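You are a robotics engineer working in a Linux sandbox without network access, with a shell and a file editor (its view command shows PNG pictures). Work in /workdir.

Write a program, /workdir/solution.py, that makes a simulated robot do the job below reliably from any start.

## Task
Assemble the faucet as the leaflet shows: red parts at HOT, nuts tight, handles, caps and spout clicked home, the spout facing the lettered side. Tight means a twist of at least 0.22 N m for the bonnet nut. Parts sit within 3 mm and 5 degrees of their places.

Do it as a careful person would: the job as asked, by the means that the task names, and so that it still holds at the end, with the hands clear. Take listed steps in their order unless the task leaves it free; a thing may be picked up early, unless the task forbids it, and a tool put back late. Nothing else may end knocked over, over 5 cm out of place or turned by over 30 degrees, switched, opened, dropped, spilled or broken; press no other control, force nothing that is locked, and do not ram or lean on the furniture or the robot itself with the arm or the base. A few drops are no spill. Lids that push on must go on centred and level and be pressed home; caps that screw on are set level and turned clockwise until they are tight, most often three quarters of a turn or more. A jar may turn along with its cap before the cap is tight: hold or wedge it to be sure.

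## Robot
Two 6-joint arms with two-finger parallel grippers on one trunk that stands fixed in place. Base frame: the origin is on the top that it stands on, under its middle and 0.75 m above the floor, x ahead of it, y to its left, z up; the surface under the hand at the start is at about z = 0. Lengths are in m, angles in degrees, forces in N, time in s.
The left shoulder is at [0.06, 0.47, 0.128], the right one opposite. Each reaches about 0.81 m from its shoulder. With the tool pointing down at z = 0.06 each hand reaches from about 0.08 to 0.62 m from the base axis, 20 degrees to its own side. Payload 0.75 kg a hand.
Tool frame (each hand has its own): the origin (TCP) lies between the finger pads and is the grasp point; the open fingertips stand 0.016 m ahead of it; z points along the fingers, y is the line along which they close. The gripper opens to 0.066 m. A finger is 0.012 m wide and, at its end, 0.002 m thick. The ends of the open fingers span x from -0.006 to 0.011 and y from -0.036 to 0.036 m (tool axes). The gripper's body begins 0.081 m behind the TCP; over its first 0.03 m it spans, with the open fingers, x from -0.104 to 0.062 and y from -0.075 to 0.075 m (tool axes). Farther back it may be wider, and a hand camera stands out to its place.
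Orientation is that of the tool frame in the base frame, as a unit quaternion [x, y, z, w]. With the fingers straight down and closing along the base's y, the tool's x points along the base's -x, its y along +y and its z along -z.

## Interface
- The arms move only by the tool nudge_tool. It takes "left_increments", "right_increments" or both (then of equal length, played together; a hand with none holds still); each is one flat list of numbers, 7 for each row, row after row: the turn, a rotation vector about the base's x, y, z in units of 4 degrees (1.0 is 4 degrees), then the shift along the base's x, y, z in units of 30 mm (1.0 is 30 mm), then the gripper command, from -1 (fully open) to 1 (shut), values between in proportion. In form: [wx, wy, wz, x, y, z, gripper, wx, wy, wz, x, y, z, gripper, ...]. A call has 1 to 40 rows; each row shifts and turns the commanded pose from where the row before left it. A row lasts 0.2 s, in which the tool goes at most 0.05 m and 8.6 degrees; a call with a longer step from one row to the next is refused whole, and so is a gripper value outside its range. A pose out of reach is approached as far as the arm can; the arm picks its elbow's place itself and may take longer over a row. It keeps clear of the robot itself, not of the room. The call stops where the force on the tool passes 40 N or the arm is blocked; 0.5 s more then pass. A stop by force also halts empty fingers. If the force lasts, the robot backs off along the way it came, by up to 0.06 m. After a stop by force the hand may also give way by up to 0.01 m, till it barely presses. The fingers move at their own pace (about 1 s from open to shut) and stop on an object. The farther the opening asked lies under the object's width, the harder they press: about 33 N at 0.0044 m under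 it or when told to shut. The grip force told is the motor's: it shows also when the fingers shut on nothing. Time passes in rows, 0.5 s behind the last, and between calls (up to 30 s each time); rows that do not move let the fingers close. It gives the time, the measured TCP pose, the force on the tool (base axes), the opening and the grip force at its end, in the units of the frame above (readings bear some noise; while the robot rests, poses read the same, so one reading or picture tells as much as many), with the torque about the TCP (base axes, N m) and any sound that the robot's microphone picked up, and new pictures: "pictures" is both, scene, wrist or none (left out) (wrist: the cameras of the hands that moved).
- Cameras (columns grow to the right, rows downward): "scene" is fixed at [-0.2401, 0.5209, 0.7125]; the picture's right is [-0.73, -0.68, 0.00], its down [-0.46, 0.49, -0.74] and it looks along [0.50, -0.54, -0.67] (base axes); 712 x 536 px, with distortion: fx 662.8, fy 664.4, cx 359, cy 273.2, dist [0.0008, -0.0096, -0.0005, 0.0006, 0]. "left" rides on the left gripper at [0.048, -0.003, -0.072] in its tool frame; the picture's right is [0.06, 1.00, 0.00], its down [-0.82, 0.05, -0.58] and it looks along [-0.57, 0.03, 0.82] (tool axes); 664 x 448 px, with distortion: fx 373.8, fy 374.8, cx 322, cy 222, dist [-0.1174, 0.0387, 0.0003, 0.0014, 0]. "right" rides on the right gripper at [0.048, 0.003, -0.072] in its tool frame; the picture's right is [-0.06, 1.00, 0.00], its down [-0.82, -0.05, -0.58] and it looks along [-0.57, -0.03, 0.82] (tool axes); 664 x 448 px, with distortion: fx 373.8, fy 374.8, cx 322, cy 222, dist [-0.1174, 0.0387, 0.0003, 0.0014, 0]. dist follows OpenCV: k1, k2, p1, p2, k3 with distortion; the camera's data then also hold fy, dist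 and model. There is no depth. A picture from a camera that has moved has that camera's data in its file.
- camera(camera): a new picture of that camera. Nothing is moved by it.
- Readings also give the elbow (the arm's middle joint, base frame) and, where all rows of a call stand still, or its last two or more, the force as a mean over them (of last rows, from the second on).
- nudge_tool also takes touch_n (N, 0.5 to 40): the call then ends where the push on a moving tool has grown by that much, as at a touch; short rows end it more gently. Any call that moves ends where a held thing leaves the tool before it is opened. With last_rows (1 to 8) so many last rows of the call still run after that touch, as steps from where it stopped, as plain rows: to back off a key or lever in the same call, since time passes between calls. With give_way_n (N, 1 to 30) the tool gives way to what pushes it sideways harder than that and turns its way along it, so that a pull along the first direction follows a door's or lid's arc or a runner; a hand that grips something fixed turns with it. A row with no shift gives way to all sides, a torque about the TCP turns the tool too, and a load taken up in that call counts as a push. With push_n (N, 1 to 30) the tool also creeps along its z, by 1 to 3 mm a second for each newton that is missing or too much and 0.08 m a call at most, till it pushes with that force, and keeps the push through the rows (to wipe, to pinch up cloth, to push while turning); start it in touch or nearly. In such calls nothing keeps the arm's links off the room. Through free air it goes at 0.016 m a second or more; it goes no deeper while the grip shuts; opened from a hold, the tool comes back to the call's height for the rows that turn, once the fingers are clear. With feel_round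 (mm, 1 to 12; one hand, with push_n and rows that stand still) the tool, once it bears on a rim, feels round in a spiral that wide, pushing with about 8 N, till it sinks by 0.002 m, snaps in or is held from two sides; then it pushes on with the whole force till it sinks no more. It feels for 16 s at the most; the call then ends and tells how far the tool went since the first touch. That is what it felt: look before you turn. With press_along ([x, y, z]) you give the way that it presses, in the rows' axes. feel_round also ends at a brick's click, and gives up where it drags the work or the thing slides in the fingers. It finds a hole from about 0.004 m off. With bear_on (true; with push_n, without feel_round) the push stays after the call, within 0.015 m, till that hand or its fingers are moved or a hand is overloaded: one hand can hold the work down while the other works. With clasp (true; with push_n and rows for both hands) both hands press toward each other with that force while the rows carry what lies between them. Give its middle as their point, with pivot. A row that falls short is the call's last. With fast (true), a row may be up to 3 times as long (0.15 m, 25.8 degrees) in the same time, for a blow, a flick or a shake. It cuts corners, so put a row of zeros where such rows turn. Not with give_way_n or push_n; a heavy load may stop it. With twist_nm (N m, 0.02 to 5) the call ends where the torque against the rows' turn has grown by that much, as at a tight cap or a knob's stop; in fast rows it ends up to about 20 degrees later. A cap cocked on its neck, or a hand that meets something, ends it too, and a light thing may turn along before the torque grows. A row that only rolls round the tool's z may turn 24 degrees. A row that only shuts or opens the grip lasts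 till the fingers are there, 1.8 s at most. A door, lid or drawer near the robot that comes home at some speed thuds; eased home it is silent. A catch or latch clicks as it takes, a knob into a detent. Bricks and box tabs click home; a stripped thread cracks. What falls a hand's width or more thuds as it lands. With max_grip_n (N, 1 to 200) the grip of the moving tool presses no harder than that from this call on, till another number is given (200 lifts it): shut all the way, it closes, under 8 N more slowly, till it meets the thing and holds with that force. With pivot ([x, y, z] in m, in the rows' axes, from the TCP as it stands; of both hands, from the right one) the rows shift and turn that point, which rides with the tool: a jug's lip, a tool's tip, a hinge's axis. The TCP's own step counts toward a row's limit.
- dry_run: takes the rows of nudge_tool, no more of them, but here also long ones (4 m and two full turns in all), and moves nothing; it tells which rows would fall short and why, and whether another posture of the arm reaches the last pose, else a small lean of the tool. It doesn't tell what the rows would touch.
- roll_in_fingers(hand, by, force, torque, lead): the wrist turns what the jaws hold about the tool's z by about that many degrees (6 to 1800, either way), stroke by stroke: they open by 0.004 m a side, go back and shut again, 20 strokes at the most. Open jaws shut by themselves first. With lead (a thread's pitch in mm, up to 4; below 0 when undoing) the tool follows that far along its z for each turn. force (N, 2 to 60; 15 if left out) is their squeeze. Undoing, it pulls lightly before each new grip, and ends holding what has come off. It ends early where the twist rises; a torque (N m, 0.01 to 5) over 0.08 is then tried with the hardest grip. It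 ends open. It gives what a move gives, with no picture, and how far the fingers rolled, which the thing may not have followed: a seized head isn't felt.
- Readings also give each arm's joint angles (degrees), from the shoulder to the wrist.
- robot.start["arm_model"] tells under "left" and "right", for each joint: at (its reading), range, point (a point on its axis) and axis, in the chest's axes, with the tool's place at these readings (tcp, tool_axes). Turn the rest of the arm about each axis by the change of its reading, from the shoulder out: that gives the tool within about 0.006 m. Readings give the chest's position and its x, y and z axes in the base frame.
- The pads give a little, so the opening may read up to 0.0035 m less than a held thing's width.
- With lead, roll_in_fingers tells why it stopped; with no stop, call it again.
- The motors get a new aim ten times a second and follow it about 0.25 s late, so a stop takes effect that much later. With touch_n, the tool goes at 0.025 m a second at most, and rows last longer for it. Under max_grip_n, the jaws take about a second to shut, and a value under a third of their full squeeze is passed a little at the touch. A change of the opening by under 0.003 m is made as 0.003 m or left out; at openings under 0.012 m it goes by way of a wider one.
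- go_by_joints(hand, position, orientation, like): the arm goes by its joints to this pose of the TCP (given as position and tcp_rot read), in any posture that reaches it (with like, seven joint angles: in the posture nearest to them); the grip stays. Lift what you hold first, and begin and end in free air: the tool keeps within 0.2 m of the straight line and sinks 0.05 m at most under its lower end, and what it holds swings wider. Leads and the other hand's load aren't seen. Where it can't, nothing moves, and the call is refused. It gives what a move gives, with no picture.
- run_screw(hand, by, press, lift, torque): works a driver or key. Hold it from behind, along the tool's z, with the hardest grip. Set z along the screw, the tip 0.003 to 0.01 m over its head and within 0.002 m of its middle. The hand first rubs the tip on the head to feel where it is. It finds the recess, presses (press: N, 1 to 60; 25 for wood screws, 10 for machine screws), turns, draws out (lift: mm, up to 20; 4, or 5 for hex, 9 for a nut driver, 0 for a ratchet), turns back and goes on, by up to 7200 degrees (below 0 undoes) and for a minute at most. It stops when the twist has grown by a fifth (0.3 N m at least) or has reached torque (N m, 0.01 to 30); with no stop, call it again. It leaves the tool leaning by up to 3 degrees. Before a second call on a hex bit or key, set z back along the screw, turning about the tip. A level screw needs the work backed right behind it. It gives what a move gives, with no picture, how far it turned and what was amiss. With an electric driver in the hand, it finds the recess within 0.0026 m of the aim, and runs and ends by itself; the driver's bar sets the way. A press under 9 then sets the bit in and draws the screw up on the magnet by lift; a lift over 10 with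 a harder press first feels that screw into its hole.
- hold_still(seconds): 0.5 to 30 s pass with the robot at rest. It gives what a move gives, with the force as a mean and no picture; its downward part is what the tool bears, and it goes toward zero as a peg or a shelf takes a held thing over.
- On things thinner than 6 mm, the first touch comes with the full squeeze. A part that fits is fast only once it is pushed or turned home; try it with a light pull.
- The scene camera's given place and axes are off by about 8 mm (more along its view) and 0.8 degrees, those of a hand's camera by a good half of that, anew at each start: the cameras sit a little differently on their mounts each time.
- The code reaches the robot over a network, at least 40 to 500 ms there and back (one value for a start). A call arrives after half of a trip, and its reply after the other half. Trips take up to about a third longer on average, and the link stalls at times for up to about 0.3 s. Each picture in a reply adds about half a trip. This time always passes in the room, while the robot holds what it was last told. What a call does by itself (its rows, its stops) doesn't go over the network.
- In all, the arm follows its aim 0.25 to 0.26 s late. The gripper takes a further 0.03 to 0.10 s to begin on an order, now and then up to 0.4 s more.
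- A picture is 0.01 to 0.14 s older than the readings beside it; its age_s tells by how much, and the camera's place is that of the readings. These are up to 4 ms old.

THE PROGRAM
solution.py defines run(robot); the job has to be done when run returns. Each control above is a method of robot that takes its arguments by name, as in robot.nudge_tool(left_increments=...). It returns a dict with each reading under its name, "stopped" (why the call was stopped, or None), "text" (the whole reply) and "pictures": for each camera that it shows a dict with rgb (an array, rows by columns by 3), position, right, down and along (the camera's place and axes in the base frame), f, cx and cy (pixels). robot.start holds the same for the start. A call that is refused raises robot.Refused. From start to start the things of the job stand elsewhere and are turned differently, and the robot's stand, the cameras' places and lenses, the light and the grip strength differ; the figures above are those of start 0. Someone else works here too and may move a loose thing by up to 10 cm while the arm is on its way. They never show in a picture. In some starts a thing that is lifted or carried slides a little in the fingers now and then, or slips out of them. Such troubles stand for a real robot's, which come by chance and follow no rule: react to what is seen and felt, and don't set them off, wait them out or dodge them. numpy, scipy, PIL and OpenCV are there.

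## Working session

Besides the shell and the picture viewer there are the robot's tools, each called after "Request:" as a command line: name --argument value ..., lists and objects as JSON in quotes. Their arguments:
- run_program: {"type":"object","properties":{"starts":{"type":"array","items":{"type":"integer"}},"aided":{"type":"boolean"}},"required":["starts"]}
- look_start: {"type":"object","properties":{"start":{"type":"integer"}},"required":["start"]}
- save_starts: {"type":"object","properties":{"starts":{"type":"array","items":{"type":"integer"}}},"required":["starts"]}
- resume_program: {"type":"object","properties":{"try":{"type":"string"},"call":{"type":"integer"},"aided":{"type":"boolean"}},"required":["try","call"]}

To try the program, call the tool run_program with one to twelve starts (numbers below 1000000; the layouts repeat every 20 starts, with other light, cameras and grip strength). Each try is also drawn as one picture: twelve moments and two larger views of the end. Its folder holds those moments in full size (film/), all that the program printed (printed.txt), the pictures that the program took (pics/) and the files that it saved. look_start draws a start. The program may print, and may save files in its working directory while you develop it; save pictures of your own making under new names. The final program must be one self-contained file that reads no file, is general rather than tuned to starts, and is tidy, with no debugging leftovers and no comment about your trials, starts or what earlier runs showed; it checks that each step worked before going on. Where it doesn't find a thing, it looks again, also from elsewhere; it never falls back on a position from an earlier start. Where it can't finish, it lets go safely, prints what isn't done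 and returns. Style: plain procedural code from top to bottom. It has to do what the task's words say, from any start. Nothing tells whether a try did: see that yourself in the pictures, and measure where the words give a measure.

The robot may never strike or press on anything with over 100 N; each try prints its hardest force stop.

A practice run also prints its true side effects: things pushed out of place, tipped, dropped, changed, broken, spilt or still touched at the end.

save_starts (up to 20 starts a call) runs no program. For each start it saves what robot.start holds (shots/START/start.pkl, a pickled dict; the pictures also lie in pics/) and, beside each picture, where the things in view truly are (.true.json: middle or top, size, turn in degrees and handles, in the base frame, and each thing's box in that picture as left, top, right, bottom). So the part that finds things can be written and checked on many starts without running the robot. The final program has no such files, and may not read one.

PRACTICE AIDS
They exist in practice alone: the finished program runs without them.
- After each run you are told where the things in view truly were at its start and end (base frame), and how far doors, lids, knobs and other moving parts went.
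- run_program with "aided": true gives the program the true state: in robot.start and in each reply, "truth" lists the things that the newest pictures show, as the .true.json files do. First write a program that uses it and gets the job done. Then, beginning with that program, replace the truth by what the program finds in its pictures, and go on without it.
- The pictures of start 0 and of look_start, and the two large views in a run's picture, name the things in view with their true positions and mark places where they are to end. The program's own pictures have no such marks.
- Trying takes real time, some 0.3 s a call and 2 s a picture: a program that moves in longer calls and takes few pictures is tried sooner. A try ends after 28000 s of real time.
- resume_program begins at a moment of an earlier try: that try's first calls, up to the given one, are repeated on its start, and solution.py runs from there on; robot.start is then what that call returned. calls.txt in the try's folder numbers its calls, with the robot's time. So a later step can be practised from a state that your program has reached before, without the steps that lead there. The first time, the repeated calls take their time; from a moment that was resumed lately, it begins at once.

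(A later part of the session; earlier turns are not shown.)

```bash
cd /workdir && cat src/65_plan.py src/70_grasp.py src/75_mount.py src/90_main.py
```

```text
# ---------------------------------------------------------------- planning how to take a part and where to put it

PINCH = np.array([2.0, 0.0, 11.0]) * MM  # the point between the fingertips that meets the part's axis
HOLD = {"valve": (29.5, 13.4), "nut": (8.0, 37.4), "bell": (13.0, 47.0), "sleeve": (12.0, 40.4),
        "handle": (18.5, 20.4), "cap": (7.0, 20.5), "spout": (125.0, 16.0)}  # mm up the axis where it is held, its width there
SEAT = {"valve": 56.0, "nut": 65.0, "bell": 56.5, "sleeve": 56.5, "handle": 96.0, "cap": 118.5, "spout": 60.0}  # mm, of the foot
LEAN = {"valve": 30, "nut": 20, "bell": 30, "sleeve": 30, "handle": 20, "cap": 25, "spout": 56}  # of the tool at mounting
REGRASP = 7.0  # the cost of putting a part down and taking it again


def turns(kind):
    """The turns about its axis that leave a part looking the same."""
    step = {"handle": 90, "spout": 360}.get(kind, 15)
    return np.array([pose([0, 0, 0], spin(UP, yaw)) for yaw in range(0, 360, step)])


def grasps(kind):
    """Tool poses in the part's frame; the grasps of one row hold it in the same way."""
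    height = HOLD[kind][0]
    holds = [(height, 45 if kind == "handle" else 0, pitch) for pitch in range(-180, 180, 5)]
    if kind == "spout":
        holds = [(height, yaw, pitch) for yaw in (0, 180) for pitch in range(-20, 21, 5)]
        holds += [(z, yaw, pitch) for z in (70, 105) for yaw in range(0, 360, 15) for pitch in range(-90, 91, 10)]
    tools = np.array([pose(z * MM * UP, facing(yaw, pitch)) @ pose(-PINCH) for z, yaw, pitch in holds])
    return turns(kind)[None] @ tools[:, None]


def opening_for(kind):
    return min(OPEN, (HOLD[kind][1] + 20) * MM)


def strain(hand, poses):
    """How awkward each tool pose is for the arm; infinite where it cannot take it."""
    q, possible, elbow, wrist = postures(hand, poses)
    shoulder = S.arm[hand].points[1]
    tilt = np.degrees(np.arccos(np.clip(-poses[:, 2, 2], -1, 1)))
    cost = (np.maximum(np.linalg.norm(wrist - shoulder, axis=1) - 0.47, 0) / 0.04) ** 2 + (tilt / 25) ** 2
    cost += (q[:, 3] / 1.2) ** 2 + (np.maximum(0.7 - q[:, 4], 0) / 0.2) ** 2 + (q[:, 5] / 2.4) ** 4
    return np.where(possible & (tilt < 57) & (SIDE[hand] * (elbow[:, 1] - shoulder[1]) < 0.075), cost, np.inf), elbow, wrist


def grasp_costs(hand, part, T, tools):
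    """The cost of each tool pose for taking or leaving the part when it is at T, with the ways there and away."""
    flat = tools.reshape(-1, 4, 4)
    stops = [flat, flat @ pose(-0.045 * UP), pose(0.05 * UP) @ flat]
    cost = np.mean([strain(hand, poses)[0] for poses in stops], 0)
    live = np.isfinite(cost)
    solids = obstacles(without=[part])
    if part.kind == "spout":
        line = apply(T, spout_line())
        solids = np.r_[solids, [rod(a, b, 9 * MM) for a, b in zip(line[2:], line[3:])], part_solids(new_part("spout", T))[:1]]
    solids = solids[[gaps(one[None], np.array([[*T[:3, 3], 0.0]]))[0] < 0.3 for one in solids]]
    own = hand_balls(opening_for(part.kind))
    own[-len(PALM_BALLS):, 3] += 0.005
    for poses in stops * bool(live.any()):
        elbow, wrist = strain(hand, poses[live])[1:]
        centres = np.concatenate([own[:, :3] @ poses[live, :3, :3].transpose(0, 2, 1) + poses[live, None, :3, 3],
                                  (0.7 * wrist + 0.3 * elbow)[:, None]], 1)
        balls = np.c_[centres.reshape(-1, 3), np.tile([*own[:, 3], 0.05], len(centres))]
        room = gaps(solids, balls).reshape(len(centres), -1).min(1)
        floor = np.minimum(gaps(S.boards, balls), balls[:, 2] - balls[:, 3]).reshape(len(centres), -1).min(1)
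        cost[live] += (np.maximum(0.012 - room, 0) / 0.006) ** 2 + (np.maximum(0.003 - floor, 0) / 0.002) ** 2
        cost[live] += np.where((room < 0.002) | (floor < -0.001), np.inf, 0)
    return cost.reshape(tools.shape[:-2])


def seat_pose(kind, boss, yaw=0):
    """Where a part belongs; the spout's arc points to the lettered side."""
    return S.body @ pose(BOSS[boss] * [1, 1, 0] + SEAT[kind] * MM * UP, spin(UP, 180 + yaw))


def spots(part, count):
    """Level, free places that both arms reach, the best first and well apart."""
    x, y = np.mgrid[0.12:0.48:0.012, -0.36:0.36:0.012]
    points = np.c_[x.ravel(), y.ravel(), np.zeros(x.size)]
    foot = STACKS[part.kind][0][0] * MM + 0.008
    room = gaps(obstacles(without=[part]), np.c_[points + 0.02 * UP, np.full(x.size, foot)])
    edge = board_gap(points)
    points[:, 2] = 2 * BOARD[2] * (edge < 0)
    leans = np.array([pose(0.04 * UP, facing(yaw, pitch)) for yaw in range(-90, 91, 45) for pitch in (-25, -12, 0, 12, 25)])
    tools = (np.array([pose(point) for point in points])[:, None] @ leans).reshape(-1, 4, 4)
    costs = [np.minimum(strain(hand, tools)[0].reshape(len(points), -1).min(1), 15) for hand in HANDS]
    cost = sum(costs) + (np.maximum(0.05 - room, 0) / 0.02) ** 2
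    chosen = []
    for k in np.argsort(cost):
        if room[k] > 0.006 and abs(edge[k]) > foot and all(np.linalg.norm(points[k] - other) > 0.033 for other in chosen):
            chosen.append(points[k])
    return chosen[:count]


def roomy_spots(part, count):
    """Level places with room all round, where the part can lie and be taken from any side."""
    x, y = np.mgrid[0.15:0.45:0.02, -0.5:0.5:0.02]
    points = np.c_[x.ravel(), y.ravel(), np.zeros(x.size)]
    room = gaps(obstacles(without=[part]), np.c_[points + 0.02 * UP, np.zeros(x.size)])
    edge = board_gap(points)
    points[:, 2] = 2 * BOARD[2] * (edge < 0)
    span = np.hypot(points[:, 0] - 0.06, np.abs(points[:, 1]) - 0.47)
    cost = np.abs(span - 0.38) - 2 * np.minimum(room, 0.1) + 0.3 * np.linalg.norm(points - middle(part), axis=1)
    chosen = []
    for k in np.argsort(cost):
        if room[k] > 0.04 and abs(edge[k]) > 0.035 and all(np.linalg.norm(points[k] - other) > 0.06 for other in chosen):
            chosen.append(points[k])
    return chosen[:count]


def rests(part):
    """Poses in which the part could be put down on the way."""
    poses = []
    if part.kind != "spout":
        poses = [pose(point, spin(UP, yaw)) for point in spots(part, 12) for yaw in (0, 30, 60)[:3 if part.kind == "handle" else 1]]
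    if part.pose[2, 2] < 0.7:
        for point in roomy_spots(part, 3):
            poses += [pose(point)] * (part.kind != "spout")
            for yaw in range(0, 360, 45):
                R = spin(UP, yaw) @ spin([1, 0, 0], 90)
                T = pose(point - R[:, 2] * MIDDLE[part.kind] * MM, R)
                poses.append(shifted(T, (point[2] - lowest(part.kind, T)) * UP))
    return poses


def plan(part, boss):
    """The next move for a part: the hand, its grasp in the part's frame and where to put it (None: on the boss)."""
    tools = grasps(part.kind)
    upright = -tools[:, 0, 2, 2] > np.cos(np.radians(LEAN[part.kind] + 0.1))

    def costs(T):
        return np.array([grasp_costs(hand, part, T, T @ tools) for hand in HANDS])

    first, last = costs(grounded(part)), np.where(upright, 2 * costs(seat_pose(part.kind, boss)).min(2), np.inf)
    stops = [] if (first.min(2) + last).min() < last.min() + REGRASP else rests(part)
    nodes = np.array([costs(T).min(2) for T in stops] + [last])
    ahead = np.r_[np.full(len(stops), np.inf), 0.0]
    for _ in range(3):
        ahead[:-1] = REGRASP + ((nodes[:-1, None] + nodes[None]).min((2, 3)) + ahead).min(1)
    total = first.min(2) + nodes + ahead[:, None, None]
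    stop, k, row = np.unravel_index(total.argmin(), total.shape)
    if not np.isfinite(total.min()):
        return None
    return SimpleNamespace(hand=HANDS[k], grasp=tools[row, first[k, row].argmin()], stop=(stops + [None])[stop], cost=total.min())
# ---------------------------------------------------------------- taking parts and putting them down

def backed(T, distance):
    """Tool pose T drawn back along the fingers."""
    return T @ pose(-distance * UP)


def tool_yaw(T):
    return heading(np.cross(T[:3, 1], UP))


def other_hand(hand):
    return HANDS[1 - HANDS.index(hand)]


def name_of(part):
    return " ".join(filter(None, (part.colour, part.kind)))


def refit(part, views):
    """Correct a loose part's pose from fresh views, or strike it from the known ones if it is not there."""
    poses = [part.pose]
    if part.kind == "cap":
        poses.append(part.pose @ pose(2 * MIDDLE["cap"] * MM * UP, spin([1, 0, 0], 180)))
    ranked = scan(views, lambda eye: part_edges(part.kind, part.colour, eye), poses, square_grid(0.012, 0.002), 4)
    found = best_fit(part.kind, part.colour, [T for _, T in ranked], views, (14, 9, 6, 4, 3, 3))
    say("refit", name_of(part), round(found.share, 2), dpose(part.pose, found.pose), "tilt", round(angle(found.pose[:3, 2], UP)))  #dev
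    for view in views: shot("refit", view, [outline(view, part.kind, part.colour, found.pose)])  #dev
    if found.share < SURE[part.kind]:
        forget(part)
        raise Trouble("the %s is not where it was" % name_of(part))
    part.pose = found.pose


def forget(part):
    S.parts = [other for other in S.parts if other is not part]
    S.last_seen = middle(part)


def see_held(hand, view):
    """Measure how the held part sits in the fingers; it may have slid along the pads."""
    arm = S.arm[hand]
    inner = SimpleNamespace(**vars(view))
    inner.camera = camera_mount(hand)
    kind, colour = arm.held.kind, arm.held.colour
    hinge = pose(apply(arm.grip, MIDDLE[kind] * MM * UP) if kind != "spout" else PINCH)
    firm = new_part(kind, hinge @ inverse(hinge) @ arm.grip, colour)
    firm.share = fit_part(firm, [inner], (12, 8, 5, 3, 3), [2 * MM, 0.3 * MM, 0.6 * MM, 0.02, 0.03, 0.05])
    firm.evidence += 0.15 * abs(firm.evidence) + 3
    poses = [hinge @ pose([0, 0, z], spin([0, 1, 0], tilt)) @ inverse(hinge) @ arm.grip
             for z in (-0.003, 0, 0.003, 0.006, 0.009) for tilt in (-24, -12, 0, 12, 24)]
    fits = [firm]
    for _, T in scan([inner], lambda eye: part_edges(kind, colour, eye), poses, np.outer(np.arange(-4, 5), [1.5 * MM, 0, 0]), 4)[:3]:
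        fits.append(new_part(kind, T, colour))
        fits[-1].share = fit_part(fits[-1], [inner], (12, 8, 5, 3, 3), [4 * MM, 0.3 * MM, 4 * MM, 0.02, 0.2, 0.1])
    best = max(fits, key=lambda fit: fit.evidence)
    say("held", round(best.share, 2), "firm" if best is firm else "LOOSE", dpose(arm.grip, best.pose), [round(f.evidence) for f in fits], ft(hand), held_truth(hand, best.pose))  #dev
    shot("held", view, [outline(view, kind, colour, view.tool @ best.pose)])  #dev
    if abs(arm.width - HOLD[kind][1] * MM) > 0.005 or best.share < 0.6 * SURE[kind]:
        raise Trouble("the %s does not sit right in the fingers" % name_of(arm.held))
    arm.grip = best.pose


def approach(part, move):
    """Bring the open hand before the part and see it from there; whether the planned grasp still suits."""
    hand, before = move.hand, part.pose
    park(other_hand(hand))
    S.arm[hand].opening = opening_for(part.kind)
    T = part.pose @ move.grasp
    views = [look_at(hand, apply(T, PINCH), tool_yaw(T), 0.2 + 0.08 * (part.kind == "spout"), turns=(70, -70, 45, -45, 100, -100))]
    travel(hand, backed(T, 0.06))
    views = [view for view in views if view is not None] + [look(hand)]
    refit(part, views)
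    fit_part(part, views[-1:], (5, 3, 3), [3 * MM, 3 * MM, 1 * MM, 1e-3, 1e-3, 0.03])
    change = difference(before @ move.grasp, part.pose @ move.grasp)
    return np.linalg.norm(change[:3]) < 0.01 and np.linalg.norm(change[3:]) < np.radians(8)


def take(part, move):
    """Close the fingers on the part, lift it and see how it sits."""
    hand, arm = move.hand, S.arm[move.hand]
    T = part.pose @ move.grasp
    glide(hand, backed(T, 0.025))
    settle(hand, backed(T, 0.025), 1.5 * MM, 4 * MM)
    glide(hand, backed(T, 0.002), 0.008)
    settle(hand, T, 1 * MM, 1 * MM)
    say("at grasp", err(hand, T), ft(hand))  #dev
    set_fingers(hand, 0)
    grip = inverse(tool_pose(hand)) @ part.pose
    R = swing(grip[:3, 2], grip[:3, 2] * [1, 0, 1]) @ grip[:3, :3]
    centre = apply(move.grasp, PINCH)
    arm.grip = pose(apply(grip, centre) * [1, 0, 1] - R @ centre, R)
    arm.held, part.hand, part.boss = part, hand, None
    say("shut", err(hand, T), ft(hand))  #dev
    if abs(arm.width - HOLD[part.kind][1] * MM) > 0.005:
        let_go(hand)
        raise Trouble("the fingers missed the %s" % name_of(part))
    glide(hand, shifted(tool_pose(hand), 0.05 * UP))
    see_held(hand, look(hand))


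def let_go(hand):
    """Open the fingers where they are and draw them back."""
    arm = S.arm[hand]
    part, arm.held = arm.held, None
    part.pose, part.hand = tool_pose(hand) @ arm.grip, None
    relax(hand)
    set_fingers(hand, max(opening_for(part.kind), min(OPEN, arm.width + 0.012)))
    T = tool_pose(hand)
    glide(hand, backed(T, 0.045) if posture(hand, backed(T, 0.045)) is not None else shifted(T, 0.045 * UP))


def best_turn(hand, T):
    """Of the poses that look like T, the one in which the arm best leaves its part."""
    arm = S.arm[hand]
    poses = T @ turns(arm.held.kind)
    costs = grasp_costs(hand, arm.held, T, poses @ inverse(arm.grip))
    if not np.isfinite(costs.min()):
        raise Trouble("the %s arm cannot place the %s as it holds it" % (hand, name_of(arm.held)))
    return poses[costs.argmin()]


def put_down(hand, place):
    """Set the held part down on the table."""
    arm = S.arm[hand]
    T = best_turn(hand, place) @ inverse(arm.grip)
    travel(hand, shifted(T, 0.05 * UP))
    see_held(hand, look(hand))
    T = best_turn(hand, place) @ inverse(arm.grip)
    travel(hand, shifted(T, 0.05 * UP))
    glide(hand, shifted(T, 0.009 * UP))
    settle(hand, shifted(T, 0.009 * UP), 2 * MM, 3 * MM)
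    glide(hand, shifted(T, -0.01 * UP), 0.003, touch_n=4)
    say("down", err(hand, T), ft(hand))  #dev
    part = arm.held
    let_go(hand)
    part.pose = grounded(part)
# ---------------------------------------------------------------- mounting parts on the body

ENTRY = {"valve": 76, "nut": 110, "bell": 110, "sleeve": 80, "handle": 110, "cap": 122.5, "spout": 80}  # mm: the foot first meets something
CLICKS = {"handle": 27, "cap": 24, "spout": 30}  # the hardest push, in N, on the parts that click home


def hide_held(view):
    """A copy of the view in which what the hand holds counts as covered."""
    arm = S.arm[view.hand]
    view = SimpleNamespace(**vars(view))
    if arm.held is not None:
        eye = apply(inverse(view.tool @ arm.grip), view.camera[:3, 3])
        pixels = project(view, apply(view.tool @ arm.grip, part_edges(arm.held.kind, arm.held.colour, eye)[:, :3]))
        hull = [cv2.convexHull(np.clip(pixels, -2000, 2000).astype(np.int32))]
        view.covered = cv2.polylines(cv2.fillPoly(view.covered.copy(), hull, 255), hull, True, 255, 9)
    return view


def see_body(view):
    """Correct the body's place, which a push or a person may have changed; whether the view shows it."""
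    view = hide_held(view)
    guesses = [S.body] + [guess for guess in [label_guess(view)] if guess is not None]
    fits = [fit_body(view, guess, reaches, (0.01, 0.01, 1e-4, 1e-3, 1e-3, 0.05))
            for guess in guesses for reaches in ((4, 3, 3), (20, 14, 9, 5, 3, 3))]
    match, share, body = max(fits, key=lambda fit: fit[1] * fit[0].tried)
    say("body", round(share, 2), match.tried, dpose(S.body, body))  #dev
    if share < 0.35 or share * match.tried < 25:
        shot("nobody", view, [body_outline(view)])  #dev
        return False
    for part in S.parts:
        if part.boss is not None:
            part.pose = body @ inverse(S.body) @ part.pose
    S.body = body
    return True


def find_body(hand):
    """Look for the body from higher up."""
    for x, y in ((0, 0.05), (0, -0.03), (0.07, 0.12), (-0.07, 0.12)):
        view = look_at(hand, apply(S.body, [x, y * SIDE[hand], 0.04]), 0, 0.3)
        if view is not None and see_body(view):
            return
    raise Trouble("the faucet body is not to be seen")


def hover(hand, boss, yaw=0):
    """Hold the part centred over its boss; gives the tool pose at which it will be seated."""
    arm = S.arm[hand]
    kind = arm.held.kind
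    lift = (ENTRY[kind] + 12 - SEAT[kind]) * MM * UP
    turn = inverse(S.body) @ best_turn(hand, seat_pose(kind, boss, yaw))
    for _ in range(5):
        T = S.body @ turn @ inverse(arm.grip)
        travel(hand, shifted(T, lift))
        view = look(hand)
        see_held(hand, view)
        if not see_body(view):
            find_body(hand)
            continue
        aimed, T = T, S.body @ turn @ inverse(arm.grip)
        shot("hover", view, [body_outline(view), held_outline(view, hand)])  #dev
        if np.linalg.norm(apply(T, arm.grip[:3, 3]) - apply(aimed, arm.grip[:3, 3])) < 0.003:
            settle(hand, shifted(T, lift), 0.7 * MM, 4 * MM, arm.grip[:3, 3])
            return T
    raise Trouble("the %s cannot be brought over its place" % name_of(arm.held))


def sink(hand, T, hardest, slack=0.0):
    """Lower the tool to T, leaning on it by degrees where it is held up; gives the height left and whether it clicked."""
    force, height = 0.0, tool_pose(hand)[2, 3] - T[2, 3]
    for _ in range(60):
        step = 0.001 if force else 0.004
        reply = glide(hand, shifted(T, max(height - step, -0.001 - slack) * UP), 0.003, contact=True, force=force)
        gained, height = height - (tool_pose(hand)[2, 3] - T[2, 3]), tool_pose(hand)[2, 3] - T[2, 3]
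        say("   sink", force, err(hand, T), ft(hand))  #dev
        if reply.get("heard") == "snap":
            return height, True
        force = force + 3 if gained < 0.0012 or height < 0.001 else max(force - 3, 0.0)
        if reply["stopped"] or height < -0.003 - slack or max(force, felt(hand)[2] - 6) > (hardest if height < 0.007 + slack else 12):
            break
    return height, False


def seat(hand, boss):
    """Lower the held part onto its boss, press it home and let go; whether it clicked."""
    arm = S.arm[hand]
    part = arm.held
    rest = 0.005 * (part.kind == "nut")
    for offset in [(0, 0), (0, 0), (1.5, 0), (-1.5, 0), (0, 1.5), (0, -1.5)]:
        T = shifted(hover(hand, boss), np.array([*offset, 0]) * MM + rest * UP)
        height, clicked = sink(hand, T, CLICKS.get(part.kind, 6))
        if arm.held is None or clicked or height < (0.005 if part.kind in CLICKS else 0.0025):
            break
        say("STUCK", height)  #dev
        relax(hand)
        glide(hand, shifted(T, (ENTRY[part.kind] + 12 - SEAT[part.kind]) * MM * UP), 0.008)
    else:
        raise Trouble("the %s does not go onto its place" % name_of(part))
    let_go(hand)
    part.boss = boss
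    return clicked


def measure(hand, part):
    """Look at a mounted part from two sides; gives its height over its seat, its lean and its turn."""
    home = seat_pose(part.kind, part.boss)
    target = apply(home, (STACKS[part.kind][-1][2] - 5 if part.kind != "spout" else 110) * MM * UP)
    yaw, distance = tool_yaw(tool_pose(hand)), 0.25 if part.kind == "spout" else 0.17
    views = [look_at(hand, target, yaw + turn, distance, 10) for turn in (-35, 35)]
    views = [view for view in views if view is not None]
    if not views or not (see_body(views[-1]) or see_body(views[0])):
        raise Trouble("the %s cannot be checked" % name_of(part))
    home, fits = seat_pose(part.kind, part.boss), []
    for height in (0, 3, 6, 10, 15, 20):
        fits.append(new_part(part.kind, shifted(home, height * MM * UP), part.colour))
        fits[-1].share = fit_part(fits[-1], views, (8, 5, 3, 3), [1.5 * MM, 1.5 * MM, 4 * MM, 0.04, 0.04, 0.15])
    found = max(fits, key=lambda fit: fit.evidence)
    say("measure", name_of(part), round(found.share, 2), dpose(home, found.pose), [round(f.evidence) for f in fits], seat_truth(part))  #dev
    for view in views: shot("measure", view, [outline(view, part.kind, part.colour, found.pose)])  #dev
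    if found.share < 0.55 * SURE[part.kind]:
        forget(part)
        raise Trouble("the %s is not on its place" % name_of(part))
    part.pose = found.pose
    return found.pose[2, 3] - home[2, 3], angle(found.pose[:3, 2], UP), wrapped(heading(found.pose[:3, 0]) - heading(home[:3, 0]))


def upright_grasp(part, height, point):
    """The hand and upright tool pose that best put this point of the tool on the part's axis at this height."""
    tools = np.array([part.pose @ pose(height * MM * UP, facing(yaw)) @ pose(-point) for yaw in range(0, 360, 15)])
    costs = np.array([grasp_costs(hand, part, part.pose, tools) + postures(hand, tools)[0][:, 5] ** 2 for hand in HANDS])
    if not np.isfinite(costs.min()):
        raise Trouble("no hand reaches the %s from above" % name_of(part))
    k, turn = np.unravel_index(costs.argmin(), costs.shape)
    return HANDS[k], tools[turn]


def tighten(part):
    """Roll the nut down until the twist has twice risen to the torque asked for."""
    rolled, stops = 0.0, 0
    while stops < 2:
        if rolled > 2500:
            raise Trouble("the nut does not come tight")
        part.pose = shifted(seat_pose("nut", part.boss), max(4.6 - rolled / 240, 0) * MM * UP)
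        hand, T = upright_grasp(part, HOLD["nut"][0] + 1, PINCH * [0, 0, 1])
        grasp = inverse(S.body) @ T
        park(other_hand(hand))
        S.arm[hand].opening = 0.056
        travel(hand, backed(T, 0.03))
        if not see_body(look(hand)):
            travel(hand, backed(T, 0.06))
            find_body(hand)
            continue
        T = S.body @ grasp
        glide(hand, backed(T, 0.002), 0.008)
        settle(hand, T, 0.6 * MM, 1.2 * MM)
        reply = S.robot.roll_in_fingers(hand=hand, by=360, force=20, torque=0.3, lead=1.5)
        take_readings(reply)
        rolled += max(reply["fingers rolled"], 90 * (reply["stopped"] is not None))
        stops += "rose to the torque" in (reply["stopped"] or "")
        say("rolled", reply["fingers rolled"], reply["strokes"], err(hand, T), ft(hand))  #dev
        glide(hand, backed(T, 0.03))
    return hand
# ---------------------------------------------------------------- the job

STEPS = [("valve", "red", "hot"), ("valve", "blue", "cold"), ("nut", None, "hot"), ("nut", None, "cold"),
         ("sleeve", None, "middle"), ("bell", None, "hot"), ("bell", None, "cold"), ("handle", None, "hot"),
         ("handle", None, "cold"), ("cap", "red", "hot"), ("cap", "blue", "cold"), ("spout", None, "middle")]
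NEAR = ((-0.11, 0.28, 0), (0.03, 0.28, 0), (0.16, 0.26, 0), (0.03, 0.13, -90), (0.03, 0.27, -90), (0.02, 0.41, -90))
WIDE = ((-0.12, 0.05, 0), (0.1, 0.05, 0), (-0.12, 0.12, -90), (0.14, 0.12, -90), (0.17, 0.3, -60), (0.1, 0.46, 0), (0.1, 0.44, 60))


def survey(targets):
    """Pictures of the table from above; each target is x, y and yaw in the body's frame, mirrored for the right hand."""
    views = []
    for hand in HANDS:
        park(other_hand(hand))
        S.arm[hand].opening = OPEN
        views += [look_at(hand, apply(S.body, [x, y * SIDE[hand], 0]), yaw * SIDE[hand], 0.36) for x, y, yaw in targets]
    return [view for view in views if view is not None]


def first_look():
    """Calibrate, and find the boards, the leaflet and the parts."""
    calibrate()
    S.scenery = [solid(S.body @ pose([0, 0, 0.11]), [0.5, 0.6, 0.11]), solid(S.body @ pose([0.4, 0, 0.14]), [0.18, 0.4, 0.14])]
    views = survey(NEAR)
    for view in views:
        calibrate_body(place_camera(view))
    refine_calibration()
    views = [place_camera(view) for view in views]
    find_scenery(views)
    find_parts(views)
    say(calib_str()); say("missing", missing())  #dev


def search():
    """Look for the missing parts, first round the place where one was lost and then everywhere."""
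    views = []
    if S.last_seen is not None:
        target = S.last_seen * [1, 1, 0]
        hand = "left" if target[1] > 0 else "right"
        park(other_hand(hand))
        S.arm[hand].opening = OPEN
        views = [view for view in (look_at(hand, target, yaw * SIDE[hand], 0.36) for yaw in (0, -90)) if view is not None]
        S.last_seen = None
        if views:
            find_parts(views)
    for targets in (NEAR, WIDE):
        if missing():
            views += survey(targets)
            find_parts(views)
    say("after search missing", missing())  #dev


def fetch(kind, colour, boss):
    """Get a part into a hand that can mount it, putting it down and taking it anew as often as that needs."""
    for _ in range(8):
        loose = [part for part in S.parts if (part.kind, part.colour, part.boss) == (kind, colour, None)]
        if not loose:
            search()
            loose = [part for part in S.parts if (part.kind, part.colour, part.boss) == (kind, colour, None)]
        moves = [(plan(part, boss), part) for part in loose]
        moves = [(move, part) for move, part in moves if move is not None]
        if not moves:
            for part in loose:
                forget(part)
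            raise Trouble("no %s is found within reach" % kind)
        move, part = min(moves, key=lambda pair: pair[0].cost)
        say("PLAN", name_of(part), boss, move.hand, round(move.cost, 1), "tilt", round(angle((part.pose @ move.grasp)[:3, 2], -UP)), "at", part.pose[:3, 3].round(3), "to", None if move.stop is None else move.stop[:3, 3].round(3))  #dev
        if approach(part, move):
            take(part, move)
            if move.stop is None:
                return move.hand
            put_down(move.hand, move.stop)
    raise Trouble("the %s cannot be brought to hand" % kind)


def mount(kind, colour, boss):
    """Do one step of the leaflet and check it."""
    hand = fetch(kind, colour, boss)
    part = S.arm[hand].held
    clicked = seat(hand, boss)
    if kind == "nut":
        hand = tighten(part)
    height, lean, turn = measure(hand, part)
    say("RESULT", name_of(part), boss, clicked, round(height * 1e3, 1), round(lean, 1), round(turn, 1))  #dev


def run(robot):
    begin(robot)
    first_look()
    checkpoint("found")  #dev
    work(0)


def work(first):
    for k, step in list(enumerate(STEPS))[first:]:
        mount(*step)
        checkpoint("step%d" % (k + 1))  #dev
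    for hand in HANDS:
        park(hand)
```

```bash
cd /workdir && cat devrun.py build.sh last.sh offline.py solution.py; grep -v "sink\|body 0\.\(8\|9\)" runs/024_start0/dev.txt | head -120 | cut -c1-220
```

```text
"""dev harness: logging wrapper + checkpoints"""
import sys,os,pickle,time,copy,traceback
sys.path.insert(0,'/workdir')
import numpy as np
import prog as P
from prog import *
np.set_printoptions(precision=2,suppress=True,linewidth=170)
class Logged:
    def __init__(s,robot):
        s.robot=robot; s.start=robot.start; s.Refused=robot.Refused; s.n=0; s.truth=robot.start.get('truth'); s.tag=''
        os.makedirs('rec',exist_ok=True); s.f=open('log.pkl','wb'); s.txt=open('dev.txt','w'); s.last=robot.start; s.all={}
        s.rec('start',{},robot.start)
    def say(s,*a):
        print(f'[{s.n} t{s.last.get("t",0):.0f}]',*a,file=s.txt,flush=True)
    def rec(s,name,kw,r):
        d={k:v for k,v in r.items() if k!='pictures'}; d.update(call=name,kw=kw,n=s.n,tag=s.tag)
        if 't' in r: s.last=r
        if r.get('truth'): s.truth=r['truth']
        if r.get('pictures'):
            extra={}
            if hasattr(S,'arm'): extra=dict(errors={h:a.error.copy() for h,a in S.arm.items()},body=getattr(S,'body',None))
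            base=d if 't' in r else dict({k:v for k,v in s.last.items() if k!='pictures'},**d)
            pickle.dump(dict(base,pictures=r['pictures'],**extra),open(f'rec/{s.n:04d}.pkl','wb'))
        pickle.dump(d,s.f); s.f.flush()
        if name!='start' and (r.get('stopped') or r.get('heard')):
            s.say('   >>',name,str(r.get('stopped'))[:90],r.get('heard'))
    def __getattr__(s,name):
        f=getattr(s.robot,name)
        def call(**kw):
            r=f(**kw); s.n+=1; s.rec(name,kw,r); return r
        return call
def checkpoint(name):
    r=S.robot; d={k:v for k,v in vars(S).items() if k not in('robot','reply')}
    if 'calibration' in d: d['calibration']=[]
    pickle.dump(dict(state=d,n=r.n,t=r.last['t'],truth=r.truth),open(f'ck_{name}.pkl','wb')); r.say('CHECKPOINT',name,r.n)
def restore(robot,run,name):
    c=pickle.load(open(f'/workdir/runs/{run}/ck_{name}.pkl','rb')); vars(S).update(c['state']); S.robot=Logged(robot); S.robot.n=c['n']
    S.robot.truth=S.robot.truth or c['truth']
    S.robot.say('restored',run,name,c['t'],robot.start.get('t'))
    take_readings(robot.start)
    return S.robot
def things(name,r=None):
    return [t for t in (r or S.robot.truth) if t['name']==name]
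def calib_str():
    return ' | '.join(f"{h[0]} {np.degrees(a.error[:6]).round(1)} {(a.error[6:9]*1e3).round(1)} {np.degrees(a.error[9:]).round(1)}" for h,a in S.arm.items())+f" body {(S.body[:2,3]*1e3).round(1)} {heading(S.body[:3,0]):.2f}"
def err(hand,T):
    d=difference(T,tool_pose(hand)); return np.r_[d[:3]*1e3,np.degrees(d[3:])].round(2)
def readlog(run):
    out=[]
    with open(f'/workdir/runs/{run}/log.pkl','rb') as f:
        while True:
            try: out.append(pickle.load(f))
            except EOFError: return out
KIND={'hot valve':('valve','red'),'cold valve':('valve','blue'),'bonnet nut':('nut',None),'bell cover':('bell',None),'spout sleeve':('sleeve',None),'cross handle':('handle',None),'hot index cap':('cap','red'),'cold index cap':('cap','blue'),'gooseneck spout':('spout',None)}
def gauge(truth):
    """transform taking true base coords to calibrated coords, from the body"""
    b=things('faucet body',truth)[0]; return S.body@inverse(pose([*b['centre'][:2],0],spin(UP,b['yaw']+90)))
def truth_parts(truth,G=np.eye(4)):
    out=[]
    for t in truth:
        if t['name'] in KIND and 'size' in t:
            k,c=KIND[t['name']]; c0=np.array(t['centre'])
            if k=='spout':
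                R=spin(UP,t['yaw']-90); T=pose(c0-R@[0.0465,0,0.095],R)
            else:
                R=spin(UP,t['yaw'])@spin([0,1,0],t['tilt']); T=pose(c0-R[:,2]*t['size'][2]/2,R)
            p=new_part(k,G@T,c); p.truth=t; p.centre=apply(G,c0); out.append(p)
    return out
def truth_leaflet(truth):
    L=things('faucet leaflet',truth)
    if not L: return [solid(S.body@pose([0.38,0,0.1]),[0.2,0.33,0.17])]
    L=L[0]; F=pose([*L['centre'][:2],0],spin(UP,L['yaw']+90))@pose([-0.0965,0,0],spin([0,1,0],17))
    return [solid(F@pose([0.05,0,0.14]),[0.05,0.21,0.14])]
def ft(hand):
    r=S.reply; return f"F{np.round(r[hand+'_contact_force'],1)} M{np.round(r[hand+'_ft_torque'],2)} w{r[hand+'_grip_width']*1e3:.1f} g{r[hand+'_grip_force']}"
def dpose(A,B):
    d=difference(A,B); return np.r_[d[:3]*1e3,np.degrees(d[3:])].round(2)
def find(kind,colour=None,k=0): return [p for p in S.parts if p.kind==kind and p.colour==colour][k]
def snap(name,v,pts=(),gamma=.8): cv2.imwrite(name+'.png',show(v,pts,gamma=gamma))
def show(v,pts=(),gamma=1):
    im=(255*cv2.cvtColor(v.lab,cv2.COLOR_Lab2BGR).clip(0,1)**gamma).astype(np.uint8)
    for k,Q in enumerate(pts):
        for u,w in Q:
            if abs(u)<3000 and abs(w)<3000: cv2.circle(im,(int(round(u)),int(round(w))),1,((0,255,0),(255,0,255),(255,255,0))[k%3],-1)
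    return im[::-1,::-1].copy()
def outline(v,kind,colour,T): return project(v,apply(T,part_edges(kind,colour,apply(inverse(T),v.camera[:3,3]))[:,:3]))
def held_outline(v,hand):
    a=S.arm[hand]; return outline(v,a.held.kind,a.held.colour,v.tool@a.grip)
def body_outline(v): return project(v,apply(S.body,body_edges(apply(inverse(S.body),v.camera[:3,3]))[:,:3]))
def say(*a): S.robot.say(*a)
def shot(name,v,pts=()):
    os.makedirs('shots',exist_ok=True); cv2.imwrite(f'shots/{S.robot.n:04d}_{len(os.listdir("shots")):03d}_{name}.jpg',show(v,pts,gamma=.8))
def true_of(part,near):
    T=S.robot.truth
    if not T or not things('faucet body',T): return None
    c=[q for q in truth_parts(T,gauge(T)) if (q.kind,q.colour)==(part.kind,part.colour)]
    return min(c,key=lambda q:np.linalg.norm(q.centre-near)) if c else None
def centre_of(kind,T): return apply(T,[0.0465,0,0.095]) if kind=='spout' else apply(T,STACKS[kind][-1][2]/2*MM*UP)
def held_truth(hand,G):
    p=S.arm[hand].held; T=tool_pose(hand)@G; c=centre_of(p.kind,T); q=true_of(p,c)
    return '' if q is None else f"TRUTH d{((q.centre-c)*1e3).round(1)} tilt {q.truth['tilt']} vs {angle(T[:3,2],UP):.0f}"
def seat_truth(p):
    c=centre_of(p.kind,seat_pose(p.kind,p.boss)); q=true_of(p,c)
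    return '' if q is None else f"TRUTH d{((q.centre-c)*1e3).round(1)} tilt {q.truth['tilt']} yaw {q.truth['yaw']-things('faucet body')[0]['yaw']}"
for _n in 'say shot err ft dpose outline held_outline body_outline checkpoint calib_str held_truth seat_truth'.split(): setattr(P,_n,globals()[_n])
def guarded(f,*a):
    try: f(*a)
    except Exception: say(traceback.format_exc())
#!/bin/bash
cd /workdir; cat src/[0-9]*.py > prog.py
#!/bin/bash
# show dev.txt of newest run and make a mosaic of its a*.png
d=$(ls -d runs/* | tail -1); echo $d; sed 's/  */ /g; s/\[ /[/g' $d/dev.txt | cut -c1-${1:-230} | tail -${2:-70}
python3 - <<PY
import glob
from tools_mosaic import mosaic
fs=sorted(glob.glob('$d/a*.png'))
if fs: mosaic(fs[-9:],3,'tmp/a.png',0.8,[f.split('/')[-1] for f in fs[-9:]])
PY
import pickle,glob,numpy as np,cv2,time
import prog as P
from prog import *
from tools_mosaic import mosaic
np.set_printoptions(precision=2,suppress=True,linewidth=170)
def recs(run): return [dict(pickle.load(open(f,'rb')),file=f) for f in sorted(glob.glob(f'/workdir/runs/{run}/rec/*.pkl'))]
def init(start):
    S.arm={h:load_arm(start,h) for h in HANDS}; take_readings(start); S.calibration=[]; S.body=np.eye(4); S.body_seen=False; S.parts=[]
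def viewof(d,h=None):
    h=h or [k for k in d['pictures'] if k!='scene'][0]
    take_readings(d); v=make_view(h,d['pictures'][h]); v.rgb=d['pictures'][h]['rgb']; return v
def show(v,pts=(),scale=1,box=None,cols=((0,255,0),(0,0,255),(255,0,255),(255,255,0)),gamma=1):
    rgb=v.rgb if hasattr(v,'rgb') else (cv2.cvtColor(v.lab,cv2.COLOR_Lab2RGB)*255).astype(np.uint8)
    im=(255*(rgb[...,::-1]/255.)**gamma).astype(np.uint8); x0=y0=0
    if box is not None:
        x0,y0=int(box[0]-box[2]),int(box[1]-box[2]); im=cv2.warpAffine(im,np.float32([[1,0,-x0],[0,1,-y0]]),(2*int(box[2]),2*int(box[2])))
    im=cv2.resize(im,None,fx=scale,fy=scale,interpolation=cv2.INTER_CUBIC)
    for k,Q in enumerate(pts):
        for u,w in Q:
            if abs(u)<3000 and abs(w)<3000: cv2.circle(im,(int(round((u-x0+.5)*scale-.5)),int(round((w-y0+.5)*scale-.5))),1,cols[k%len(cols)],-1)
    return im[::-1,::-1].copy()
def calib_str():
    return ' | '.join(f"{h[0]} {np.degrees(a.error[:6]).round(1)} {(a.error[6:9]*1e3).round(1)} {np.degrees(a.error[9:]).round(1)}" for h,a in S.arm.items())+f" body {(S.body[:2,3]*1e3).round(1)} {heading(S.body[:3,0]):.2f}"
from devrun import truth_parts, things, readlog, KIND
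def loadrun(run):
    R=recs(run); init(R[0]); S.parts=[]; S.scenery=[]; S.shapes=build_shapes()
    return R
def view(d,h=None):
    for k in HANDS: S.arm[k].error=d['errors'][k].copy()
    S.body=d['body']
    v=viewof(d,h); v.n=d['n']; v.tag=d['tag']; return v
def crop(v,c,size,out=260,pts=(),gamma=.8):
    px=project(v,c); dist=np.linalg.norm(c-v.camera[:3,3]); r=max(8,int(size/dist*374/2))
    return cv2.resize(show(v,pts,out/(2*r),(px[0],px[1],r),gamma=gamma),(out,out))
def outline_px(v,p):
    e=part_edges(p.kind,p.colour,apply(inverse(p.pose),v.camera[:3,3])); return project(v,apply(p.pose,e[:,:3]))
def side(v,p,x=(-32,32),z=(-6,60),k=7,gamma=.8):
    """rectified side view on the plane through the axis, mm grid"""
    ax=p.pose[:3,2]; u=unit(np.cross(ax,v.camera[:3,3]-p.pose[:3,3]))
    X,Z=np.meshgrid(np.arange(x[0],x[1],1/k),np.arange(z[1],z[0],-1/k))
    px=project(v,p.pose[:3,3]+(X[...,None]*u+Z[...,None]*ax)*MM); g=px.astype(np.float32)
    im=cv2.remap(v.rgb[...,::-1].copy(),g[...,0],g[...,1],cv2.INTER_CUBIC); im=(255*(im/255.)**gamma).astype(np.uint8)
    for a in range(-200,201,5):
        for b in range(-200,301,5): cv2.circle(im,(int((a-x[0])*k),int((z[1]-b)*k)),2 if a%10==0 and b%10==0 else 1,(0,255,0) if a and b else (0,0,255),-1)
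    return im
from devrun import gauge
def load(run):
    R=loadrun(run); D=[d for d in R if d['tag']=='survey']; V=[view(d) for d in D]
    T={}
    for d in R:
        for t in d.get('truth') or []:
            if 'centre' in t: T[(t['name'],tuple(np.round(t['centre'],2)))]=t
    return V,list(T.values())
def recal(run,extra=True):
    R=loadrun(run); seen=set(); V=[]
    for d in R[1:]:
        h=[k for k in d['pictures'] if k!='scene'][0]; v=viewof(d,h); v.n=d['n']
        if d['tag']=='survey': V.append(v); continue
        if h not in seen: calibrate_fingers(v); seen.add(h)
        else: calibrate_body(v)
    refine_calibration()
    if extra:
        ok=[calibrate_body(place_camera(v)) for v in V]; refine_calibration()
    for v in V: place_camera(v)
    T={}
    for d in R:
        for t in d.get('truth') or []:
            if 'centre' in t: T[(t['name'],tuple(np.round(t['centre'],2)))]=t
    return V,list(T.values())
import sys; sys.path.insert(0,'/workdir')
from devrun import *
def run(robot):
    guarded(P.run,Logged(robot))
[55 t115] l [-0.7 -0.4  0.4  1.9  0.6  0.8] [ 1.6 -1.3  0.4] [0.4 0.1 0.5] | r [-0.9 -0.7  0.7  3.3  0.  -2.3] [-4.4 -0.1 -5.5] [-0.8 -0.5 -0.1] body [257.8 -19.1] 0.08
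[55 t115] missing []
[55 t115] CHECKPOINT found 55
[55 t115] PLAN red valve hot left 2.5 tilt 0 at [0.35 0.22 0.01] to None
[60 t156] refit red valve 0.56 [-0.02 -0.55  0.43  0.   -0.   18.71] tilt 0
[60 t156] PLAN red valve hot left 2.5 tilt 0 at [0.35 0.22 0.01] to None
[64 t164] refit red valve 0.61 [ 0.04 -0.13  0.34  0.09 -0.47  1.46] tilt 0
[71 t171] at grasp [-0.42  0.27 -0.82  0.19  0.02  0.12] F[ 0.1  0.1 -2.1] M[-0.05 -0.1   0.01] w33.0 g0.0
[72 t173] shut [-0.05 -0.04  0.12  0.06  0.02  0.13] F[ 0.3 -0.3  0.3] M[-0.04 -0.1  -0.03] w12.6 g33.0
[74 t175] held 0.59 firm [-0.61  0.12  0.07 -0.49 -0.13 -0.01] [16, 2, -1, 9] F[-1.  -0.5 -2.9] M[-0.04 -0.1   0.05] w12.6 g33.1 TRUTH d[1.3 1.  0.2] tilt 1 vs 1
[76 t178] held 0.49 firm [ 0.53  0.03 -0.04 -0.78  1.15  0.01] [11, 2, 1, 6] F[-1.2  4.4  0.2] M[-0.07 -0.03 -0.01] w12.6 g33.0 TRUTH d[ 0.1  0.4 -0.2] tilt 1 vs 2
[76 t178] body 0.76 85 [ 0.13 -0.17 -0.    0.01  0.02  0.21]
[112 t216] measure red valve 0.4 [ 0.29 -0.78  1.12 -0.46 -0.83  0.  ] [6, 5, 7, -2, -21, -15] TRUTH d[ 0.  -0.7  0. ] tilt 0 yaw 30.0
[112 t216] RESULT red valve hot False 1.1 0.9 0.0
[112 t216] CHECKPOINT step1 112
[112 t216] PLAN blue valve cold left 12.4 tilt 10 at [0.18 0.18 0.01] to [0.17 0.   0.  ]
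[116 t224] refit blue valve 0.6 [ 0.13 -0.06 -0.59  0.   -0.    6.87] tilt 0
[122 t230] at grasp [-0.36  0.68 -0.6   0.06  0.   -0.04] F[ 0.3 -0.1 -2.4] M[-0.06 -0.01 -0.01] w33.6 g0.0
[123 t231] shut [-0.29  0.02  0.82 -0.23 -0.11 -0.05] F[ 0.4 -0.8  0.6] M[ 0.04 -0.01 -0.03] w12.6 g33.0
[125 t234] held 0.36 firm [-0.29  0.07 -0.    0.14  0.47  0.14] [4, 3, 3, 0] F[-0.2 -0.3 -2. ] M[-0.07 -0.04  0.  ] w12.6 g32.8 TRUTH d[-0.2  0.5 -0.4] tilt 0 vs 0
[127 t239] held 0.55 firm [ 0.1  -0.03 -0.01 -0.01  0.51 -0.01] [12, 7, 7, 8] F[ 0.5 -0.6  0.5] M[ 0.1  -0.02 -0.01] w12.6 g33.1 TRUTH d[-0.1  0.2 -1.1] tilt 3 vs 2
[130 t243]    >> nudge_tool stopped in row 5 (left hand): the force on the tool changed by as much as was asked; the c None
[130 t243] down [-0.17  0.52  1.41 -0.08  0.21 -0.1 ] F[ 0.  -0.7  0.4] M[-0.1   0.02  0.05] w12.6 g32.9
[133 t247] PLAN blue valve cold right 4.2 tilt 10 at [0.17 0.   0.  ] to None
[138 t261] refit blue valve 0.58 [-0.27  3.28  1.69  0.08 -0.21  1.41] tilt 0
[149 t271] at grasp [ 0.57 -0.8   0.01  0.17 -0.29  0.26] F[-0.5 -0.4  0.7] M[ 0.    0.02 -0.03] w33.0 g0.0
[150 t273] shut [ 1.29 -0.71 -0.44  0.14 -0.5  -0.08] F[1.1 1.7 9.8] M[-0.11  0.09 -0.03] w12.5 g33.0
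[152 t275] held 0.45 firm [ 0.33 -0.06 -0.02  0.24  0.65  0.24] [8, 7, 7, 3] F[-0.1  0.9 -1.7] M[ 0.03 -0.03  0.05] w12.5 g33.1 TRUTH d[-0.2 -0.4 -1.4] tilt 0 vs 1
[154 t278] held 0.59 firm [ 0.25 -0.11 -0.03  0.04 -0.03  0.04] [15, 8, 2, 6] F[1.9 3.5 0.8] M[0.   0.01 0.01] w12.5 g32.7 TRUTH d[ 1.9 -0.5 -1.2] tilt 1 vs 1
[184 t311] measure blue valve 0.49 [ 1.24  0.39  0.93  0.74 -1.48  0.  ] [19, 21, 20, 2, -5, -7] TRUTH d[-0.  -0.3  0. ] tilt 0 yaw -70.0
[184 t311] RESULT blue valve cold False 0.9 1.6 -0.0
[184 t311] CHECKPOINT step2 184
[184 t311] PLAN nut hot left 0.1 tilt 0 at [0.28 0.24 0.01] to None
[189 t322] refit nut 0.81 [ 0.49 -0.72 -0.8   0.   -0.    1.31] tilt 0
[196 t329] at grasp [ 0.43 -0.17  0.48 -0.01 -0.33  0.02] F[-0.1 -0.9  1. ] M[0.04 0.07 0.01] w57.6 g0.1
[197 t330] shut [ 0.4   0.14 -0.04  0.05 -0.24  0.08] F[-1.  -0.3  6.6] M[-0.11  0.11 -0.04] w36.8 g33.2
[199 t333] held 0.6 firm [-0.47 -0.02  0.12  0.11  0.9  -0.01] [25, 21, 18, 17] F[-0.6  0.  -3.1] M[-0.03 -0.07 -0.03] w36.8 g32.6 TRUTH d[1.4 0.3 0.6] tilt 0 vs 1
[201 t336] held 0.58 firm [ 0.02 -0.07 -0.07 -0.08 -0.14  0.01] [23, 17, 17, 17] F[-1.7  3.9 -2. ] M[-0.05 -0.04 -0.02] w36.8 g33.0 TRUTH d[0.8 0.2 0.4] tilt 1 vs 1
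[238 t372] STUCK 0.0031635984279830692
[242 t377] held 0.55 firm [-0.04 -0.02 -0.14  0.03 -1.3  -0.  ] [20, 18, 17, 19] F[ 1.5 -3.7  0.5] M[0.07 0.06 0.  ] w36.8 g32.9 TRUTH d[0.  1.  0.9] tilt 3 vs 2
[242 t377] body 0.77 152 [ 0.14 -0.32 -0.05 -0.01  0.01 -0.01]
[278 t443] rolled 360.0 4 [ 0.84 -1.25 -0.53  0.59  0.95  1.23] F[-1.4  1.6 -0.7] M[0.03 0.   0.03] w57.3 g0.0
[292 t486] rolled 360.0 4 [ 0.04  0.12 -0.28  0.14  0.47  1.33] F[0.5 0.3 0.6] M[0.07 0.04 0.02] w57.2 g0.1
[307 t529] rolled 360.0 4 [-0.26  0.11 -3.59 -0.17 -0.09  1.79] F[-0.2  0.2  0.3] M[-0.07 -0.07  0.02] w56.7 g0.1
[313 t548]    >> roll_in_fingers the twist at the wrist rose to the torque asked for None
[313 t548] rolled 18.0 2 [  0.06   2.62  -0.64   0.59   0.35 -27.36] F[ 1.7 -1.4  0.9] M[ 0.06  0.04 -0.01] w55.8 g0.1
[323 t572]    >> roll_in_fingers the twist at the wrist rose to the torque asked for None
[323 t572] rolled 4.0 2 [-0.25  0.58 -5.22 -1.04  0.   -7.47] F[-1.3  1.4 -0.8] M[-0.08 -0.07 -0.01] w56.8 g0.1
[328 t580] body 1.0 63 [ 0.49  0.27 -0.05 -0.01  0.02 -0.  ]
[328 t580] measure nut 0.72 [-0.41  0.4   0.74  0.72 -0.08  4.76] [78, 79, 82, -28, -33, -34] TRUTH d[-1.   0.3  0. ] tilt 0 yaw 15.0
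[328 t580] RESULT nut hot False 0.7 0.6 4.8
[328 t580] CHECKPOINT step3 328
[328 t580] PLAN nut cold left 13.5 tilt 10 at [0.28 0.16 0.01] to [0.17 0.   0.  ]
[333 t602] refit nut 0.82 [ 0.12 -0.99  0.03  0.    0.   -0.19] tilt 0
[335 t605] at grasp [-0.41 -0.36  0.81 -0.21 -0.05  0.31] F[ 0.6 -1.1  1. ] M[ 0.05  0.1  -0.02] w56.8 g0.0
[336 t606] shut [-0.29 -0.26 -0.44 -0.17 -0.01  0.41] F[ 1.8  1.  12.8] M[ 0.12  0.26 -0.06] w36.6 g32.9
[338 t609] held 0.63 firm [ 0.19  0.    0.05 -0.07 -0.02 -0.07] [32, 22, 23, 25] F[ 0.6 -0.1 -3.3] M[-0.02 -0.09  0.  ] w36.6 g33.3 TRUTH d[-0.5  0.9 -0.2] tilt 0 vs 0
[340 t615] held 0.51 firm [ 0.06  0.01 -0.04 -0.12 -0.07 -0.14] [20, 13, 7, 3] F[ 0.  -0.5  1.2] M[ 0.08 -0.01 -0.05] w36.6 g33.4 TRUTH d[ 0.   0.6 -0.6] tilt 1 vs 1
[343 t618]    >> nudge_tool stopped in row 6 (left hand): the force on the tool changed by as much as was asked; the c None
[343 t618] down [-0.96  1.07 -0.02  0.05 -0.08 -0.62] F[ 0.9 -1.5  1.8] M[-0.05  0.03  0.02] w36.6 g32.9
[346 t622] PLAN nut cold right 3.0 tilt 10 at [0.17 0.   0.  ] to None
[351 t636] refit nut 0.79 [-0.98  2.69  2.13 -0.05  0.08 -6.81] tilt 0
[362 t646] at grasp [-0.6  -0.12 -0.88 -0.12  0.22 -0.06] F[-0.3 -1.1 -1. ] M[ 0.04 -0.07 -0.02] w57.5 g0.0
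[363 t648] shut [ 0.12 -0.01 -0.64 -0.12 -0.05  0.18] F[-0.3 -0.8 -0.2] M[0.07 0.   0.02] w36.7 g32.6
[365 t650] held 0.49 LOOSE [-4.45 -0.06  2.96  0.05 -8.13  0.2 ] [11, 10, 7, 13] F[-0.9 -0.6 -3.5] M[ 0.1  -0.02  0.  ] w36.7 g32.5 TRUTH d[-2.3 -0.2  2.9] tilt 1 vs 8
[367 t654] held 0.46 firm [ 0.06  0.04 -0.16  0.08 -0.45  0.18] [15, -1, 13, 12] F[ 1.8  3.7 -0.6] M[ 0.03 -0.07 -0.04] w36.7 g33.0 TRUTH d[1.1 0.1 3.3] tilt 8 vs 0
[403 t723] rolled 360.0 4 [ 0.39  0.33 -0.63 -0.67  0.42  2.18] F[-1.3 -1.6  0. ] M[ 0.04 -0.06  0.03] w56.9 g0.1
[416 t765] rolled 360.0 4 [-1.01  0.85 -7.86  0.74 -0.21  1.56] F[-1.3 -1.6 -1.6] M[0.   0.03 0.01] w56.7 g0.1
[425 t803] rolled 360.0 4 [-0.46 -0.17 -9.67  1.98 -0.94  1.98] F[ 0.8  2.3 -0.1] M[-0.06  0.    0.  ] w56.7 g0.1
[431 t822]    >> roll_in_fingers the twist at the wrist rose to the torque asked for None
[431 t822] rolled 17.0 2 [ -0.82  -0.41  -1.97  -0.48   0.72 -23.52] F[-1.  -0.3  0.4] M[ 0.   -0.02 -0.01] w55.8 g0.2
[440 t845]    >> roll_in_fingers the twist at the wrist rose to the torque asked for None
[440 t845] rolled 0.0 2 [-0.19 -0.72 -5.72  0.93 -0.57 -6.88] F[1.1 0.6 0.4] M[-0.08  0.05 -0.03] w55.8 g0.1
[445 t853] measure nut 0.71 [-0.09 -0.77  0.46 -0.8   0.38 -3.26] [72, 78, 76, -31, -25, -38] TRUTH d[-1.  -0.3  0. ] tilt 0 yaw 23.0
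[445 t853] RESULT nut cold False 0.5 0.9 -3.3
[445 t853] CHECKPOINT step4 445
[445 t853] PLAN sleeve middle right 4.8 tilt 10 at [ 0.2  -0.39  0.01] to None
[449 t861] refit sleeve 0.67 [ 0.01  0.31 -5.51  0.   -0.   -7.98] tilt 0
[455 t867] at grasp [ 0.01 -0.3  -0.2   0.07 -0.38  0.17] F[-0.9  0.4 -1.2] M[ 0.02 -0.08  0.02] w60.8 g0.1
[456 t869] shut [ 0.85  0.29  0.78  0.25 -0.6  -0.07] F[ 0.6  1.3 -0.2] M[ 0.    0.05 -0.01] w40.5 g32.7
[458 t871] held 0.59 LOOSE [ 1.6   0.01 -4.51  0.04  0.5   0.14] [2, 25, -5, 3] F[ 0.3 -0.6 -3.3] M[ 0.04 -0.09  0.  ] w40.5 g33.2 TRUTH d[ 0.  -0.7  0.1] tilt 1 vs 0
[460 t880] held 0.59 firm [ 0.21 -0.03  0.53 -0.12  3.5  -0.09] [32, 29, 29, 29] F[-1.9 -4.4 -1.1] M[0.06 0.03 0.02] w40.5 g32.9 TRUTH d[-0.5  0.2 -0.6] tilt 3 vs 3
[460 t880] body 0.54 68 [0.06 1.22 0.01 0.01 0.01 0.34]
[489 t912] body 0.57 162 [-0.07 -1.5   0.05 -0.02  0.02 -0.37]
[489 t912] measure sleeve 0.58 [-0.29  0.85  0.46 -0.54 -0.51 -1.93] [58, 60, 58, 2, -38, -16] TRUTH d[-1.   0.  -0.5] tilt 0 yaw 204.0
[489 t912] RESULT sleeve middle False 0.5 0.7 -1.9
[489 t912] CHECKPOINT step5 489
[489 t912] PLAN bell hot left 1.5 tilt 11 at [0.16 0.32 0.01] to None
[493 t927] Traceback (most recent call last):
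  File "/workdir/devrun.py", line 107, in guarded
    try: f(*a)
         ~^^^^
  File "/workdir/prog.py", line 1705, in run
    work(0)
    ~~~~^^^
  File "/workdir/prog.py", line 1710, in work
    mount(*step)
    ~~~~~^^^^^^^
  File "/workdir/prog.py", line 1692, in mount
    hand = fetch(kind, colour, boss)
  File "/workdir/prog.py", line 1682, in fetch
    if approach(part, move):
       ~~~~~~~~^^^^^^^^^^^^
  File "/workdir/prog.py", line 1386, in approach
    travel(hand, backed(T, 0.06))
    ~~~~~~^^^^^^^^^^^^^^^^^^^^^^^
  File "/workdir/prog.py", line 879, in travel
    raise Trouble("the %s arm has no free way" % hand)
prog.Trouble: the left arm has no free way
```

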